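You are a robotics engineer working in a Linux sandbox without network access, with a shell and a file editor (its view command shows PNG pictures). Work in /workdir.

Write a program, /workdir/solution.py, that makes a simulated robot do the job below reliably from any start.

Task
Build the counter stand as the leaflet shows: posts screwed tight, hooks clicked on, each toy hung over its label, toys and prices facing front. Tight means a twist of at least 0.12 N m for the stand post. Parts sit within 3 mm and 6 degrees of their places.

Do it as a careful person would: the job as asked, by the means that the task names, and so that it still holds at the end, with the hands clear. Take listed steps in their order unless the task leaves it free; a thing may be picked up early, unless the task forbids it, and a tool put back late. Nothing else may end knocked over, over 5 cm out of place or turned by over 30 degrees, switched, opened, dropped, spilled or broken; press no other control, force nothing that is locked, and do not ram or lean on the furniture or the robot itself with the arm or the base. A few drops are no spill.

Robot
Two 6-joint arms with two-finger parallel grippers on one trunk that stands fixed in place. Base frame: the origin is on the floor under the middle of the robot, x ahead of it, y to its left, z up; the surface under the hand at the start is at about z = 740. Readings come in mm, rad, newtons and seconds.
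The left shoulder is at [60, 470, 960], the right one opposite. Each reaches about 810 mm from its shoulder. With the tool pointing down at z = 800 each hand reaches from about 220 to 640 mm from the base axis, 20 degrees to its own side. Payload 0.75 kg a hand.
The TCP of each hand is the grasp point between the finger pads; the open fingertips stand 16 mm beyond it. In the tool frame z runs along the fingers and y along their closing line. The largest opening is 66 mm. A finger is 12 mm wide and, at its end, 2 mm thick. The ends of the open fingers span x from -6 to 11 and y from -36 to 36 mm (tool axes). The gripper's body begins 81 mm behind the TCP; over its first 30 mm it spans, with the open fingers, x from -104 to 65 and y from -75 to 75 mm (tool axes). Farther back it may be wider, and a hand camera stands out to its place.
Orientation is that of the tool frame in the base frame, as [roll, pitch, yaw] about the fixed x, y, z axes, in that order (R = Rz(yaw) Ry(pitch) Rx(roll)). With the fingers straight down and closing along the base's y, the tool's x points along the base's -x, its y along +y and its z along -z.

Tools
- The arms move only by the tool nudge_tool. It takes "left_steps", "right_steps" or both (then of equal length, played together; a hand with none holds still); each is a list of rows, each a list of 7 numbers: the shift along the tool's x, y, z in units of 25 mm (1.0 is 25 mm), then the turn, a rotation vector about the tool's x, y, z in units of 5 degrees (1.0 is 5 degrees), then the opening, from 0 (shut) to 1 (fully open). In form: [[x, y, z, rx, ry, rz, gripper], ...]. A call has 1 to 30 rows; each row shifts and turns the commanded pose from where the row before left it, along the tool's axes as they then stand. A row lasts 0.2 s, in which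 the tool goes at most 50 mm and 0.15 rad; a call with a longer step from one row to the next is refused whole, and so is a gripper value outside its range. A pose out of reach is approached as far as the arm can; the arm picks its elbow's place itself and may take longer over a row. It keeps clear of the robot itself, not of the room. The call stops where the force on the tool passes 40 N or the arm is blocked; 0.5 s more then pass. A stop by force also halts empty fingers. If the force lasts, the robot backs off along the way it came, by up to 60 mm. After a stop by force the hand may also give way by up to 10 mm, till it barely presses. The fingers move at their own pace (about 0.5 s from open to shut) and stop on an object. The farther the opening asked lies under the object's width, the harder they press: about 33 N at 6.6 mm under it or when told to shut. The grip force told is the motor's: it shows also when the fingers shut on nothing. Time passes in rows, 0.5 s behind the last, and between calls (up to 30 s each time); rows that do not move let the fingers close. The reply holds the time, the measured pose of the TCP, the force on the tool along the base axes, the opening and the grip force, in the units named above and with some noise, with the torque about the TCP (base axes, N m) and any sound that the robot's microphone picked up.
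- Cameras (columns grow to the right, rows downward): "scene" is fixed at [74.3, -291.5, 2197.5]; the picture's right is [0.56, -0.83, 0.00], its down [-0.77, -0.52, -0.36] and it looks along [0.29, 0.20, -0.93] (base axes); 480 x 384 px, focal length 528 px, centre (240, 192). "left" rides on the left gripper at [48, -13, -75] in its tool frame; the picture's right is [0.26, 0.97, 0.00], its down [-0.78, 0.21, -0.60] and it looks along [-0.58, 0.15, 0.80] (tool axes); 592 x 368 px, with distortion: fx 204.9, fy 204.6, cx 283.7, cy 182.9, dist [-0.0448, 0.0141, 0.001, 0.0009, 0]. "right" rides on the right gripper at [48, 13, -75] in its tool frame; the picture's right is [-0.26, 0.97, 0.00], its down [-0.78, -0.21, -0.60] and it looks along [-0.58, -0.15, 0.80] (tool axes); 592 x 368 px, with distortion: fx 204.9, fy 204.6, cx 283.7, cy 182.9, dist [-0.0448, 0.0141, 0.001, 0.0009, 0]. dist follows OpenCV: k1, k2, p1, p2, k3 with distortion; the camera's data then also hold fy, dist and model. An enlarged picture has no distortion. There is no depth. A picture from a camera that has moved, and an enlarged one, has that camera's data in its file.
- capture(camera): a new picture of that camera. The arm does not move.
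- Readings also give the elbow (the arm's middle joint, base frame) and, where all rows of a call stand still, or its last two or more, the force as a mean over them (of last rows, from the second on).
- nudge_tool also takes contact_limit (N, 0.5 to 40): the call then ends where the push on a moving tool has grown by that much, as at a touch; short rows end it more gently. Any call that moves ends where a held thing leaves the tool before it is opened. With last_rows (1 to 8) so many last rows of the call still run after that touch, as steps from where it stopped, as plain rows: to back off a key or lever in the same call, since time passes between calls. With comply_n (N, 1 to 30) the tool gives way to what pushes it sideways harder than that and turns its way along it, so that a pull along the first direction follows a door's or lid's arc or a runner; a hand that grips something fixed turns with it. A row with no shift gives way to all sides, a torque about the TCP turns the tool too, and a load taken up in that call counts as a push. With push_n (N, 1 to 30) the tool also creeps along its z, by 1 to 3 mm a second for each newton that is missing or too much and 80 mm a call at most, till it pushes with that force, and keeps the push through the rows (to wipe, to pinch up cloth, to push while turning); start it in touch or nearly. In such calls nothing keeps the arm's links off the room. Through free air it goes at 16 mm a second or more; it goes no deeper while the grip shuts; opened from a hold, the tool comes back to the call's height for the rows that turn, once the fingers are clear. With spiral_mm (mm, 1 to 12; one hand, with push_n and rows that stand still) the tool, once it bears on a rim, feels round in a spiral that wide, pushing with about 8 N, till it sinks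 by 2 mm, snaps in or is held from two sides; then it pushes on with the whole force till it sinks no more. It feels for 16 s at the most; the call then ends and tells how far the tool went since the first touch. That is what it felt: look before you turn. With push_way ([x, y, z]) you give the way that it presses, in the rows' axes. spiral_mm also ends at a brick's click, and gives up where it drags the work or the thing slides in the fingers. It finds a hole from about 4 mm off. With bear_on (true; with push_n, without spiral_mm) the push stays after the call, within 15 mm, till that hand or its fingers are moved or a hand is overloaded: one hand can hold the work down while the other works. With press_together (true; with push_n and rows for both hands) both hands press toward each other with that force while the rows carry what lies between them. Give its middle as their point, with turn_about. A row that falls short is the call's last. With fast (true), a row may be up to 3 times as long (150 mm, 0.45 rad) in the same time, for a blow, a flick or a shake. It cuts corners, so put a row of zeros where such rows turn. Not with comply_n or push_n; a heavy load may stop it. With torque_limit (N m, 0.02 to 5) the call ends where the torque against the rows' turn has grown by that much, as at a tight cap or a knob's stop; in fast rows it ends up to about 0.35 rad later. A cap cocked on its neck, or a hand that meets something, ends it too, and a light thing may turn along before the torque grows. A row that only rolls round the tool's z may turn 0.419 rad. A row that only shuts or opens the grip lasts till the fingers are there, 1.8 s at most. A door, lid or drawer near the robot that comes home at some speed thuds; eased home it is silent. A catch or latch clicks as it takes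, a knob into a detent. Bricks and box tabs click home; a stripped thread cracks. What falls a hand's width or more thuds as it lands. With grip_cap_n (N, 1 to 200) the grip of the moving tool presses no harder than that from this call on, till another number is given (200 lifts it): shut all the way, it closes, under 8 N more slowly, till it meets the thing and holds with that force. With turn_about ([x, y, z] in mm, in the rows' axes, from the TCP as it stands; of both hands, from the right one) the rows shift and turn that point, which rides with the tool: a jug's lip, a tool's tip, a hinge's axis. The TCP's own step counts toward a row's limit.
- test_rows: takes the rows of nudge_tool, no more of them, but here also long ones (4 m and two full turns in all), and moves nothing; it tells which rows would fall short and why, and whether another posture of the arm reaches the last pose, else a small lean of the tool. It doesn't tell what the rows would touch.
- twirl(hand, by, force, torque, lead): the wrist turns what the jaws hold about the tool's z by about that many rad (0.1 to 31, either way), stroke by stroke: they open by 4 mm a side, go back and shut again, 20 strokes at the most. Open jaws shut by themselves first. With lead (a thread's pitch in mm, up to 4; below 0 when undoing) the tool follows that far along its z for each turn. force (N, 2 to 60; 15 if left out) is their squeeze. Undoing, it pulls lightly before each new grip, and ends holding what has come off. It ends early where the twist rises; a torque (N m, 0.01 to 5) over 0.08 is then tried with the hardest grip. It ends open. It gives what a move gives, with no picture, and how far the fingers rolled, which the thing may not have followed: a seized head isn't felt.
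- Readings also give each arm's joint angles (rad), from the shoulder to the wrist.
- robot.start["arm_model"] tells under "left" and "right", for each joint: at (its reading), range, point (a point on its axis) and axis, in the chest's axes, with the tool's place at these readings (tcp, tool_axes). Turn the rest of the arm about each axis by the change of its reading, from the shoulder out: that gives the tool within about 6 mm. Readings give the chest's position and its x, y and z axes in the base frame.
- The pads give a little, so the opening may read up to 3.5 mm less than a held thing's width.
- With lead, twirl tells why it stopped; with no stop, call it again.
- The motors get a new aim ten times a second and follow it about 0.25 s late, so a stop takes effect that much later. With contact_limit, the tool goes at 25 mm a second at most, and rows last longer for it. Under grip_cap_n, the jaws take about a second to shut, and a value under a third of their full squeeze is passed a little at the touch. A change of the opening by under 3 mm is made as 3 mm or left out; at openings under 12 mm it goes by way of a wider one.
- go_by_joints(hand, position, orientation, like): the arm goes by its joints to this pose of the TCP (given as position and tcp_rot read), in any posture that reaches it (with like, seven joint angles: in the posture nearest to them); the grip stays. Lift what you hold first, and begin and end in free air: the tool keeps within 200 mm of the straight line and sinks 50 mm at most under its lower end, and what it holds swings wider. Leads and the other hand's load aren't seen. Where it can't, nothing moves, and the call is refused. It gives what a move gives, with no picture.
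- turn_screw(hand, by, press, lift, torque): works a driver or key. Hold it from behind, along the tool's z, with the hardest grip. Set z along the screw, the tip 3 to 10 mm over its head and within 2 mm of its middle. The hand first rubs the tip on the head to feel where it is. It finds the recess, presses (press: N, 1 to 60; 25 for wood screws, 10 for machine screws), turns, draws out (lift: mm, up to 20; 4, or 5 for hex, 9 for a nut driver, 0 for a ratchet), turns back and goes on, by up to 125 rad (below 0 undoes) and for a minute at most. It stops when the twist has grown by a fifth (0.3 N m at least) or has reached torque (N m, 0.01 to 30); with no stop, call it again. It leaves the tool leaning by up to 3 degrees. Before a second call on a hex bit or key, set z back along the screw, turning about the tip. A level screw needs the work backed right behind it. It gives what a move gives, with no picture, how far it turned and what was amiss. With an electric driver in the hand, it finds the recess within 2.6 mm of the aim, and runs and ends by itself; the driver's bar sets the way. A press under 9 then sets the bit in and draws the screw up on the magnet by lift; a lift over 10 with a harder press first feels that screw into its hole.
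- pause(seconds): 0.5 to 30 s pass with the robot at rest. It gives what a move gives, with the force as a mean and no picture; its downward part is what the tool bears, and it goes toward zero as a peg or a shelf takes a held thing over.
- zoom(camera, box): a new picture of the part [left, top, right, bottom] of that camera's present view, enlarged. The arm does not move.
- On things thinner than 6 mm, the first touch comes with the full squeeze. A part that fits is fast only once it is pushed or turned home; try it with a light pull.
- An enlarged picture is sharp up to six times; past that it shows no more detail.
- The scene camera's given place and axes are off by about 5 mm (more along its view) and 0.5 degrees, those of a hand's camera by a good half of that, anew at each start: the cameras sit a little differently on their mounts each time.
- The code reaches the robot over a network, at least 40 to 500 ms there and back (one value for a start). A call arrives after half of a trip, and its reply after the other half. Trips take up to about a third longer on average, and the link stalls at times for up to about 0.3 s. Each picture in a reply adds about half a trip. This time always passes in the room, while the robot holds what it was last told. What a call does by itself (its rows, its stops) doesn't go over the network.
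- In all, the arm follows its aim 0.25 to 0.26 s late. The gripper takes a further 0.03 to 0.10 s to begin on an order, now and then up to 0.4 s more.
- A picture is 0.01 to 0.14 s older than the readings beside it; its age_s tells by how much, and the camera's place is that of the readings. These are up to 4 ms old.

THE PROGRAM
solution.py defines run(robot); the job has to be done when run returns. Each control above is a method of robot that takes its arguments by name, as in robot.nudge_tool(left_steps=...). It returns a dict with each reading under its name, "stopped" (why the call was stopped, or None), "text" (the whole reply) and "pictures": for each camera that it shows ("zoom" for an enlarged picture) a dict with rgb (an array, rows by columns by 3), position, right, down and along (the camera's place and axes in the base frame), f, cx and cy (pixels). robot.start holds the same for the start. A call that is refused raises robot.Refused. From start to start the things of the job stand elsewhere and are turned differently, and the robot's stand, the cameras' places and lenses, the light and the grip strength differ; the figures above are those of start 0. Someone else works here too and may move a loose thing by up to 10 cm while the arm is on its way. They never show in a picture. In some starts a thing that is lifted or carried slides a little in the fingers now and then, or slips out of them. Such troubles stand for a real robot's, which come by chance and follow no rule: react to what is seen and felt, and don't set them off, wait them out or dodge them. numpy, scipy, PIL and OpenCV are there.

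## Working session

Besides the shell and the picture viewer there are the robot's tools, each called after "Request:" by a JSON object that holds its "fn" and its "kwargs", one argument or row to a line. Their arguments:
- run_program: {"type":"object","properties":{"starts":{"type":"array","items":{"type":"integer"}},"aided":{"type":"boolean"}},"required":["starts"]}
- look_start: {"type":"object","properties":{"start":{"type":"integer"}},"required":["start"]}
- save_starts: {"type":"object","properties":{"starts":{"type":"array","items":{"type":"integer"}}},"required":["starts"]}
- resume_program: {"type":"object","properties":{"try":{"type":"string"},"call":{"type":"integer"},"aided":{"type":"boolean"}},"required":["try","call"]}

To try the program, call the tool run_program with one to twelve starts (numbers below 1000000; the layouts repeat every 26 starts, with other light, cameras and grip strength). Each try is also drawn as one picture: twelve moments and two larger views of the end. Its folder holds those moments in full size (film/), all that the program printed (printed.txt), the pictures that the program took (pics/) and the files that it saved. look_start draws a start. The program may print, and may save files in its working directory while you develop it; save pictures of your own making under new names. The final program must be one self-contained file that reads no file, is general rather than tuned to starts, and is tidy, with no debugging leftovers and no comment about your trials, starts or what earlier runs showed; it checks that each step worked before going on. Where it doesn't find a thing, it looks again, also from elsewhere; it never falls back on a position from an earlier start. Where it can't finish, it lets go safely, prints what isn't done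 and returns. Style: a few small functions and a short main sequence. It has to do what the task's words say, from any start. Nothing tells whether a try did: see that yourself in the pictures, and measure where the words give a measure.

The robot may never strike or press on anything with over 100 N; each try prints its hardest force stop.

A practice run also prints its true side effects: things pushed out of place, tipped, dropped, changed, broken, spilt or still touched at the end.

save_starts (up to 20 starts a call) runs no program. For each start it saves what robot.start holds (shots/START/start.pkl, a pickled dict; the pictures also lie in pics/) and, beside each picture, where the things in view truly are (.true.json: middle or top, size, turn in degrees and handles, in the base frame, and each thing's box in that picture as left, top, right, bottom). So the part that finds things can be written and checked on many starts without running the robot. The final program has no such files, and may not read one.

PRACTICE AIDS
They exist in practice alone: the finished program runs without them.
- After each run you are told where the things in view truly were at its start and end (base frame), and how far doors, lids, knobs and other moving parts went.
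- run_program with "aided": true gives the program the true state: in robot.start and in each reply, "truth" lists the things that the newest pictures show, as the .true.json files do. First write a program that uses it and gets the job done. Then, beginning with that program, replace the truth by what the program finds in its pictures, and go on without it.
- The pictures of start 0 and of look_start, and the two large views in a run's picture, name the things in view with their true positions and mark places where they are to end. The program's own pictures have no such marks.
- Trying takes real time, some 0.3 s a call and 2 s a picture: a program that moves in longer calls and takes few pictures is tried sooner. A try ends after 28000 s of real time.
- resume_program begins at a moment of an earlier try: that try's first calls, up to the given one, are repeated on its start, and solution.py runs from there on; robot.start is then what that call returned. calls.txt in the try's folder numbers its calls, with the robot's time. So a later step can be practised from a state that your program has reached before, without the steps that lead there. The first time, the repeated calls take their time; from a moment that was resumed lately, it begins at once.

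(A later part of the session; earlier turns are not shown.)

View /workdir/tmp/m.png

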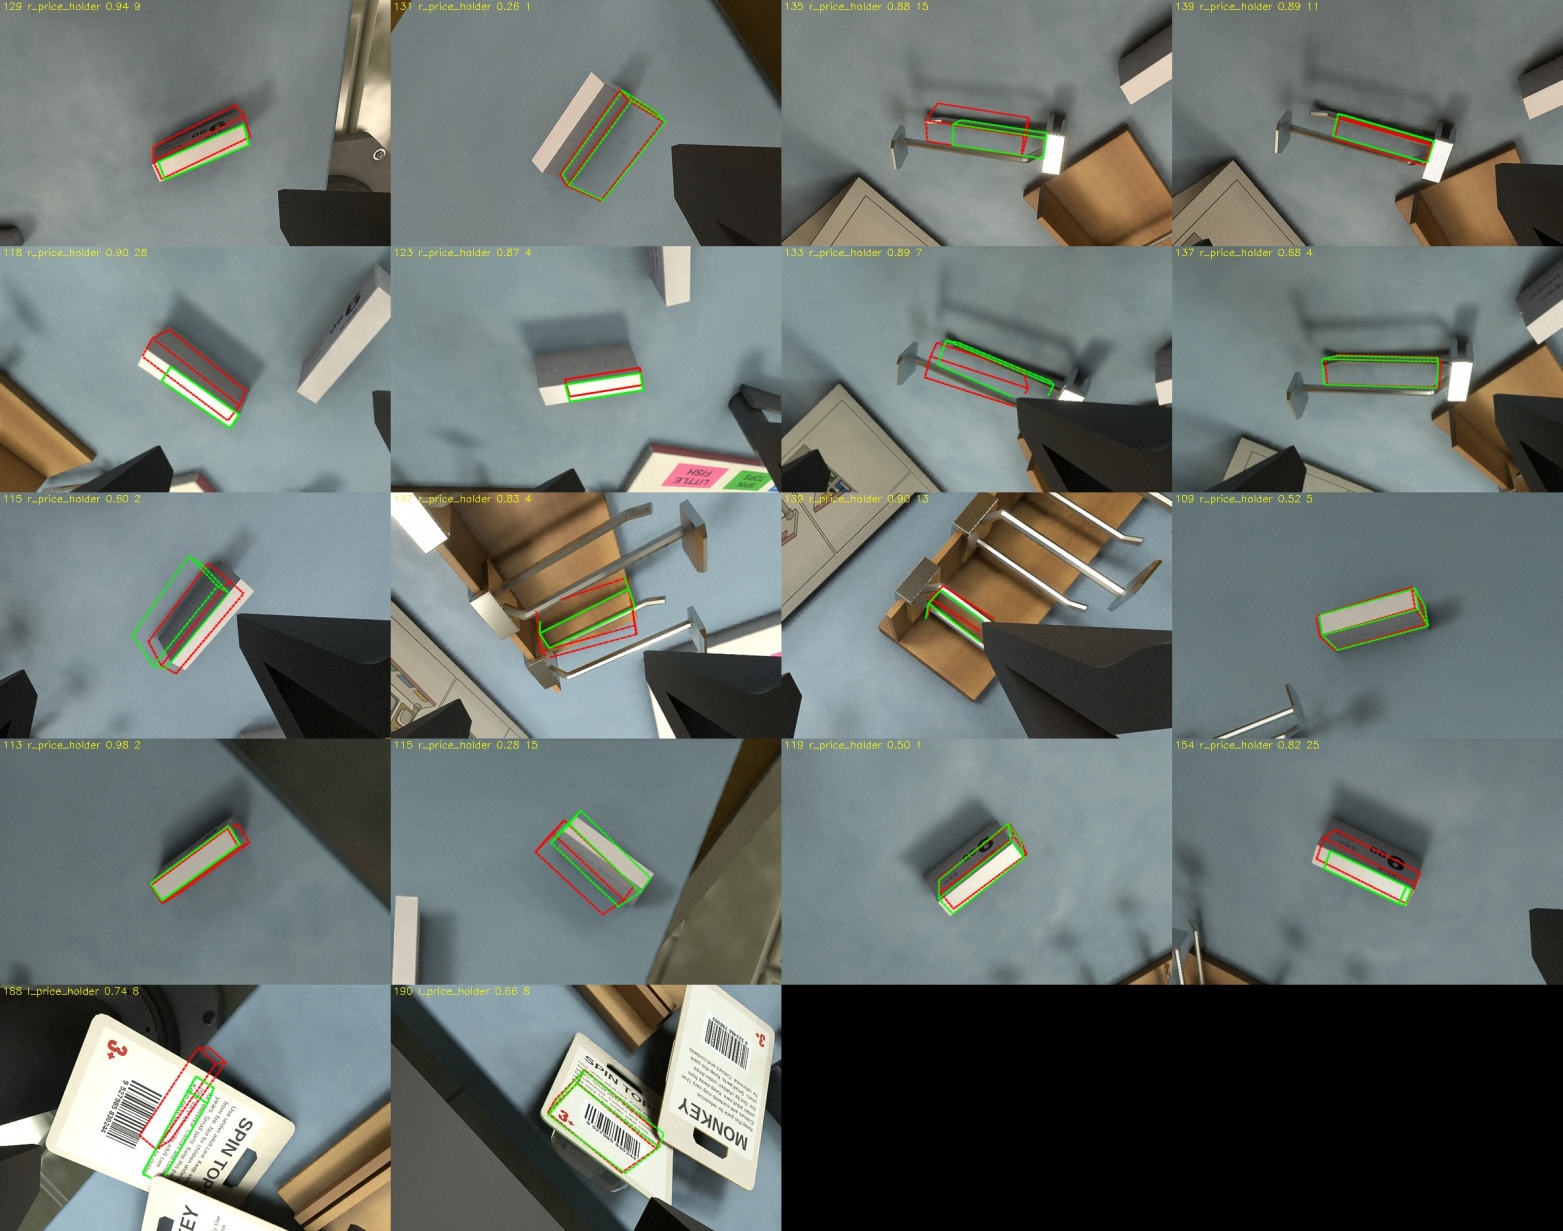

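```bash
cd /workdir && wc -l src/* && cat src/00* src/10* src/20* src/30*
```

```text
   32 src/00_head.py
   62 src/10_geometry.py
  152 src/20_shapes.py
   94 src/30_belief.py
  184 src/40_vision.py
   53 src/45_print.py
  338 src/50_arm.py
  113 src/60_world.py
  215 src/65_survey.py
  139 src/70_kinds.py
  237 src/80_handling.py
  153 src/85_fastening.py
  116 src/90_main.py
 1888 total
"""Builds the counter toy stand of the leaflet with two soft arms.

All places (the arms' links, the cameras, the parts) are frames of one Kalman filter, which is fed by fitting the
parts' known outlines to enlarged pictures. Each part is found, picked, handed over if need be, set into its place
and looked at again. Lengths are in mm and angles in rad; a part's front is its -y and its top its +z.
"""
import contextlib
import functools
import itertools
from dataclasses import dataclass

import cv2
import numpy as np
from numpy.lib.stride_tricks import sliding_window_view
from numpy.linalg import inv, norm
from scipy.optimize import linear_sum_assignment
from scipy.sparse.csgraph import dijkstra
from scipy.spatial import ConvexHull
from scipy.spatial.transform import Rotation

DEG = np.pi / 180
X, Y, Z = np.eye(3)
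TABLE = 740.0
RANDOM = np.random.default_rng(0)


class Mishap(Exception):
    """A step did not go as it should."""


class NoWay(Mishap):
    """A move cannot be planned, so nothing has moved."""
# ------------------------------------------------------------------------------------------------------- geometry

def unit(vector):
    vector = np.asarray(vector, float)
    return vector / (norm(vector, axis=-1, keepdims=True) + 1e-12)


def pose(place=(0, 0, 0), turn=(0, 0, 0)):
    """Rigid transform from a shift and a rotation vector. Like the functions below, it also takes stacks."""
    place, turn = np.broadcast_arrays(place, turn)
    result = np.zeros(place.shape[:-1] + (4, 4))
    result[..., :3, :3] = Rotation.from_rotvec(1.0 * turn.reshape(-1, 3)).as_matrix().reshape(place.shape + (3,))
    result[..., :3, 3], result[..., 3, 3] = place, 1
    return result


def facing(place, z, y):
    """The pose at `place` that has the given z axis, and its y axis as near to `y` as can be."""
    z, x = unit(z), unit(np.cross(y, z))
    top = np.stack(np.broadcast_arrays(x, np.cross(z, x), z, place), -1)
    return np.concatenate([top, 0 * top[..., :1, :] + [0, 0, 0, 1]], -2)


def screw(motion):
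    """The pose that a twist (three shifts, three turns) leads to."""
    half = pose(turn=motion[..., 3:] / 2)
    return half @ pose(motion[..., :3], motion[..., 3:] / 2)


def turn_of(transform):
    return Rotation.from_matrix(transform[..., :3, :3]).as_rotvec()


def twist_of(transform):
    turn = turn_of(transform)
    return np.concatenate([Rotation.from_rotvec(-turn / 2).apply(transform[..., :3, 3]), turn], -1)


def apply(transform, points):
    moved = np.atleast_2d(points) @ transform[..., :3, :3].swapaxes(-1, -2) + transform[..., None, :3, 3]
    return moved[..., 0, :] if np.ndim(points) == 1 else moved


def adjoint(transform):
    """The matrix that takes twists from the transform's inner axes to its outer ones."""
    x, y, z = transform[:3, 3]
    result = np.zeros((6, 6))
    result[:3, :3] = result[3:, 3:] = transform[:3, :3]
    result[:3, 3:] = np.array([[0, -z, y], [z, 0, -x], [-y, x, 0]]) @ transform[:3, :3]
    return result


def line(start, end, step):
    """Poses along the straight line from one pose to another, both included, about `step` mm apart."""
    shift, turn = end[:3, 3] - start[:3, 3], turn_of(inv(start) @ end)
    part = np.linspace(0, 1, 2 + int(max(norm(shift), 330 * norm(turn)) / step))[:, None]
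    return pose(part * shift) @ start @ pose(turn=part * turn)


def scatter(shift, turn):
    """Covariance of a twist, from standard deviations in mm and in degrees."""
    return np.diag(np.r_[np.ones(3) * shift, np.ones(3) * turn * DEG] ** 2)
# --------------------------------------------------------------------------------------------------------- shapes

PALE, WARM, ANY = (0.09, 0.58), (0.55, 9), (0.15, 9)


class Shape:
    """Convex solids with printed outlines (`marks`) on them. `clear` solids are in the way but don't show.

    `downs` are those of its directions that may point down while it rests on the table, and `tint` is the range
    in which its colour differs from the table's. In so many `turns` about its z it looks the same.
    """

    def __init__(self, solids, marks=(), clear=(), downs=(-Z,), tint=PALE, turns=1):
        hulls = [ConvexHull(corners) for corners in [*solids, *clear]]
        edges = [(hull.points[np.delete(corners, k)], hull.equations[[face, other], :3], number < len(solids))
                 for number, hull in enumerate(hulls) for face, corners in enumerate(hull.simplices)
                 for k, other in enumerate(hull.neighbors[face])
                 if other > face and hull.equations[face, :3] @ hull.equations[other, :3] < 0.9995]
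        edges += [(corners[[k - 1, k]], [normal, normal / 2], True)
                  for corners, normal in marks for k in range(len(corners))]
        self.ends, self.normals, self.shows = (np.array(column) for column in zip(*edges))
        self.sharp = (self.normals[:, 0] * self.normals[:, 1]).sum(1) < 0.8
        planes = [np.unique(hull.equations.round(4), axis=0) for hull in hulls]
        self.planes, self.opaque = np.vstack(planes), len(solids)
        self.first = np.cumsum([0] + [len(some) for some in planes[:-1]])
        self.low, self.high = self.ends.min((0, 1)), self.ends.max((0, 1))
        self.middle, self.radius = (self.low + self.high) / 2, norm(self.high - self.low) / 2
        self.turns = pose(turn=np.arange(turns)[:, None] * 2 * np.pi / turns * Z)
        self.tint, self.rests = tint, inv(facing(self.middle, -np.array(downs), [0.001, 1, 0.001]))
        self.rests[:, 2, 3] -= apply(self.rests, np.vstack(self.ends))[..., 2].min(1)

    def distance(self, points):
        """Lower bound of each point's distance from the shape, negative inside."""
        return np.maximum.reduceat(self.planes[:, :3] @ points.T + self.planes[:, 3:], self.first).min(0)

    def hides(self, points, eye, grown):
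        """Which points the shape, grown by so many mm, hides from the eye."""
        slope = (eye - points) @ self.planes[:, :3].T + 1e-9
        cut = (grown - points @ self.planes[:, :3].T - self.planes[:, 3]) / slope
        enters = np.maximum.reduceat(np.where(slope < 0, cut, 0), self.first, 1).clip(0)
        leaves = np.minimum.reduceat(np.where(slope > 0, cut, 1), self.first, 1).clip(None, 1)
        return (enters < leaves)[:, :self.opaque].any(1)

    def outline(self, eye, count):
        """Points spread evenly over the edges that the eye sees, and the edges' directions there."""
        faces = np.einsum("ijk,ik->ij", self.normals, eye - self.ends[:, 0]) > 0
        start, end = self.ends[self.shows & faces.any(1) & (self.sharp | ~faces.all(1))].swapaxes(0, 1)
        length = norm(unit(start - eye) - unit(end - eye), axis=1) + 1e-9
        total = np.cumsum(length)
        along = (np.arange(count) + 0.5) / count * total[-1]
        edge = np.searchsorted(total, along)
        points = start[edge] + (end - start)[edge] * ((total[edge] - along) / length[edge])[:, None]
        seen = ~self.hides(points, eye, -0.12)
        return points[seen], unit(end - start)[edge[seen]]

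    def mismatch(self, one, other):
        """The angle between two poses, leaving out turns that make no difference."""
        return norm(turn_of(inv(one @ self.turns) @ other), axis=1).min()

    def balls(self, step):
        """Small balls (x, y, z, radius) that stand for the shape when it is carried past other things."""
        edges = [np.linspace(start, end, 2 + int(2 * norm(end - start) / step)) for start, end in self.ends]
        grid = box(*(np.linspace(low, high, 3 + 2 * int((high - low) / step / 5))
                     for low, high in zip(self.low, self.high)))
        points = np.vstack([*edges, grid[self.distance(grid) < 0]])
        kept = np.unique((points / step).round(), axis=0, return_index=True)[1]
        return np.c_[points[kept], np.full(len(kept), step / 3)]


def box(xs, ys, zs):
    return np.array(list(itertools.product(xs, ys, zs)), float)


def both(value):
    return -value, value


def lathe(profile, x=0.0, y=0.0, sides=20):
    angles = np.arange(sides) * 2 * np.pi / sides
    return np.array([(x + r * np.cos(angle), y + r * np.sin(angle), z) for r, z in profile for angle in angles])


def prism(outline, axis, *levels):
    return np.vstack([np.insert(np.array(outline, float), axis, level, 1) for level in levels])


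def rod(start, end, radius):
    way = np.subtract(end, start)
    return apply(facing(start, way, X), lathe([(radius, 0), (radius, norm(way))], sides=12))


def oblong(us, vs, radius=0.0):
    """Outline of a rectangle, with rounded corners if a radius is given."""
    centres = box(np.subtract(us, both(radius)), np.subtract(vs, both(radius)), [0])[[3, 1, 0, 2], :2]
    return [centre + radius * np.array([np.cos(angle), np.sin(angle)]) for k, centre in enumerate(centres)
            for angle in (k + np.linspace(0, 1, 4 if radius else 1)) * np.pi / 2]


SLOTS = (-127.5, -42.5, 42.5, 127.5)
STUDS = both(172.0)
BASE = Shape([box(both(192), both(68), (0, 12)), *(lathe([(4, 11), (4, 24), (3, 25)], x, 42) for x in STUDS)],
             [(prism(oblong((x - 33, x + 33), (-60, -24)), 2, 12), Z) for x in SLOTS], tint=ANY)
POST = Shape([lathe([(14, 0), (14, 15.5), (10, 19)]), lathe([(10, 19), (10, 142)]),
              lathe([(6, 142), (6, 211), (3, 220)])], downs=[-Z, (1, 0, 0.03)], turns=18)
BAR = Shape([box(both(180), (-13.5, -10), (0, 22)), *(lathe([(10, 0), (10, 50)], x) for x in STUDS),
             *(prism([(x + s * 13.5, 22), (x + s * 16, 25), (x + s * 18, 25), (x + s * 19, 22)], 1, -13.5, -10)
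               for x in SLOTS for s in both(1))],
            [*((lathe([(6.3, z)], x), way) for x in STUDS for z, way in ((0, -Z), (50, Z))),
             *((prism(oblong((x - 10.5, x + 10.5), (2, 18)), 1, -13.5), -Y) for x in SLOTS)], downs=[-Z, -Y, Y])
HEADER = Shape([box(both(162), both(2), (0, 60)), *(lathe([(10, 0), (10, 29), (7, 32)], x) for x in STUDS)],
               downs=[-Z, (0, 1, 0.1)], tint=WARM, turns=2)
HOOK = Shape([prism([(-5.3, 3), (-2.3, 3), (-2.3, -17), (-4.7, -20), (-5.3, -20)], 0, -12, 12),
              prism([(5.3, 3), (2.3, 3), (2.3, -12), (4.7, -15), (5.3, -15)], 0, -12, 12),
              box(both(12), both(5.3), (0, 3)),
              rod((0, -5.3, -15.7), (0, -67.3, -15.7), 1.5), rod((0, -67.3, -15.7), (0, -76.3, -10.7), 1.5),
              rod((0, -4.3, -0.8), (0, -14.3, 11.8), 1.5), rod((0, -14.3, 11.8), (0, -80, 11.8), 1.5),
              prism([(-8, 9), (8, 9), (8, 24), (6, 28), (-6, 28), (-8, 24)], 1, -82.7, -80)],
             downs=[(0, -0.04, -1), (-1, -0.05, 0), (1, -0.05, 0), (0, 0.22, 1)])
CARD = Shape([prism(oblong(both(36), both(56), 5), 1, -0.8, 0.8)],
             [(prism(oblong(both(13), (38, 47), 3.4), 1, 0.8 * side), side * Y) for side in both(1)],
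             [prism(oblong(both(23), (-42, 16), 9), 1, -21.2, -0.8)], [-Y, Y, -Z], ANY)
PRICE = Shape([box(both(26), both(5.5), (0, 26))], downs=[-Z, Y])
POST_RACK = Shape([box(both(65), both(30), (0, 14)), *(lathe([(4, 13), (4, 26)], x) for x in both(38))],
                  tint=WARM, turns=2)
HOOK_RACK = Shape([box(both(92), both(37), (0, 8)), box(both(92), (20.3, 23.8), (7, 41.5))], tint=WARM)
CARD_RACK = Shape([box(both(86), both(49), (0, 10)),
                   *(box(both(86), (y + 1.3 * side, y + 7 * side), (9, 20)) for y in both(32) for side in both(1))],
                  tint=WARM, turns=2)
RACKS = POST_RACK, HOOK_RACK, CARD_RACK
STOWED = {(POST_RACK, POST): pose(box(both(38), [0], [14])),
          (HOOK_RACK, HOOK): pose(box((-69, -23, 23, 69), [22], [41.5]), 3 * DEG * X)}
EASEL = pose(2 * Z, -31 * DEG * X)
LEAFLET = Shape([prism([(0, 2), (200, 2), (155, 260)], 0, -211, 211)],
                [(apply(EASEL, prism(oblong((x, x + 80.8), zs), 1, 0)), -EASEL[:3, 1])
                 for x in (-202, -40.4, 121.2) for zs in ((7, 138), (138, 269))], tint=ANY)

FINGER_SECTIONS = [(15, (-1, 8.5), (-0.5, 1.4)), (-28, (-16, 18), (3, 19.3)), (-47, (-33, 25), (3.6, 23)),
                   (-80, (-25, 17), (4, 23))]
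FINGERS = [Shape([np.vstack([box(xs, side * np.array(ys), [z]) for z, xs, ys in pair])
                  for pair in itertools.pairwise(FINGER_SECTIONS)]) for side in both(1)]
FINGERTIPS = Shape([np.vstack([box(xs, side * (33 + np.array(ys)), [z]) for z, xs, ys in FINGER_SECTIONS[:2]])
                    for side in both(1)])
KNUCKLES = Shape([box((-33, 25), (36 * side, 56 * side), (-80, -28)) for side in both(1)])
PALM = Shape([box((-32, 22), both(75), (-105, -78)), box((20, 65), both(27), (-115, -71)),
              box((-104, -30), both(25), (-135, -92)), box((-40, 22), both(27), (-215, -100))])
FOREARM = Shape([box(both(25), both(32), (-320, 15))])
UPPER_ARM = Shape([box(both(25), both(35), (-20, 320)), box((0, 85), both(35), (275, 325))])
TRUNK = [Shape([box((-500, 183), both(620), (760, 836))]), Shape([box((-245, -165), both(45), (830, 1700))]),
         *(Shape([box((-60, 140), (y - 85, y + 85), (830, 990))]) for y in both(470))]
UNEXPLORED = Shape([], clear=[box((180, 1000), both(900), (600, TABLE))])
TABLE_TOP = Shape([box((-500, 1500), both(1500), (600, TABLE))])
WALLS = [Shape([box((915, 1500), both(1500), (600, 1800))]), Shape([box((100, 1500), (-1500, -630), (600, 1800))])]
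# ----------------------------------------------------------------------------------------- where things are believed

class Belief:
    """One Kalman filter over the small errors of all frames."""

    def __init__(self):
        self.frames, self.cov = [], np.zeros((0, 0))

    def update(self, jacobian, weight, pull):
        """Takes in a measurement of `jacobian @ errors`, given as an information matrix and vector."""
        shared = self.cov @ jacobian.T
        gain = shared @ inv(np.eye(6) + weight @ jacobian @ shared)
        self.cov -= gain @ weight @ shared.T
        self.cov = (self.cov + self.cov.T) / 2
        for frame, step in zip(self.frames, screw((gain @ pull).reshape(-1, 6))):
            frame.local = frame.local @ step


class Frame:
    """A pose that hangs on a parent frame (None: the room) by an uncertain transform and a known joint."""

    def __init__(self, belief, parent, local, cov):
        self.belief, self.parent, self.local, self.joint = belief, parent, local, np.eye(4)
        self.rows = slice(len(belief.cov), len(belief.cov) + 6)
        belief.frames.append(self)
        belief.cov = np.pad(belief.cov, (0, 6))
        self.loosen(cov)

    @property
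    def pose(self):
        return (self.parent.pose @ self.local if self.parent else self.local) @ self.joint

    def jacobian(self):
        result = self.parent.jacobian() if self.parent else np.zeros((6, len(self.belief.cov)))
        result[:, self.rows] = adjoint(self.pose @ self.joint.T)
        return result

    def seen_from(self, other):
        """The pose in the other frame, its covariance in its own axes, and its Jacobian by all errors."""
        own = self.pose
        jacobian = adjoint(inv(own)) @ (self.jacobian() - (other.jacobian() if other else 0))
        return inv(other.pose) @ own if other else own, jacobian @ self.belief.cov @ jacobian.T, jacobian

    def loosen(self, cov, axes=None):
        """Adds uncertainty, given in the frame's own axes or in those of a pose in the room."""
        change = np.eye(6) if axes is None else adjoint(inv(self.pose) @ axes)
        self.belief.cov[self.rows, self.rows] += change @ cov @ change.T

    def fade(self, kept):
        self.belief.cov[self.rows] *= kept
        self.belief.cov[:, self.rows] *= kept

    def put(self, parent, local, cov, axes=None):
        """Forgets all about this frame and starts anew."""
        self.parent, self.local = parent, local
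        self.fade(0)
        self.loosen(cov, axes)

    def relabel(self, turn):
        """Turns the frame's own axes."""
        change, cov, self.local = adjoint(inv(turn)), self.belief.cov, self.local @ turn
        cov[self.rows] = change @ cov[self.rows]
        cov[:, self.rows] = cov[:, self.rows] @ change.T

    def hang_on(self, parent):
        """Makes the frame move with another one from now on."""
        self.local, cov, jacobian = self.seen_from(parent)
        self.parent, shared = parent, jacobian @ self.belief.cov
        shared[:, self.rows] = cov
        self.belief.cov[self.rows], self.belief.cov[:, self.rows] = shared, shared.T


class Body(Frame):
    """A thing on the table. It counts as an obstacle only while it is `known` where it is."""
    spread, propped, looks = 12.0, 0.0, np.zeros((4, 1))

    def __init__(self, belief, name, shape):
        super().__init__(belief, None, np.eye(4), scatter(0, 0))
        self.name, self.shape, self.known = name, shape, False

    @property
    def middle(self):
        return apply(self.pose, self.shape.middle)

    def read_print(self, picture, placed, screens):
        """Takes in what is printed on the body, where that matters."""

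    def doubt(self, placed, eye):
        """Covariance, in its own axes, of a pose at which the body was glimpsed resting on the table."""
        middle, slant = apply(placed, self.shape.middle), self.propped / self.shape.radius / DEG
        cov = scatter((self.spread, self.spread, 0.1), (slant + 0.03, slant + 0.03, 4 / self.shape.radius / DEG))
        cov[:3, :3] += np.outer(unit(eye - middle), unit(eye - middle)) * self.propped ** 2
        change = adjoint(inv(placed) @ pose(middle))
        return change @ cov @ change.T
```

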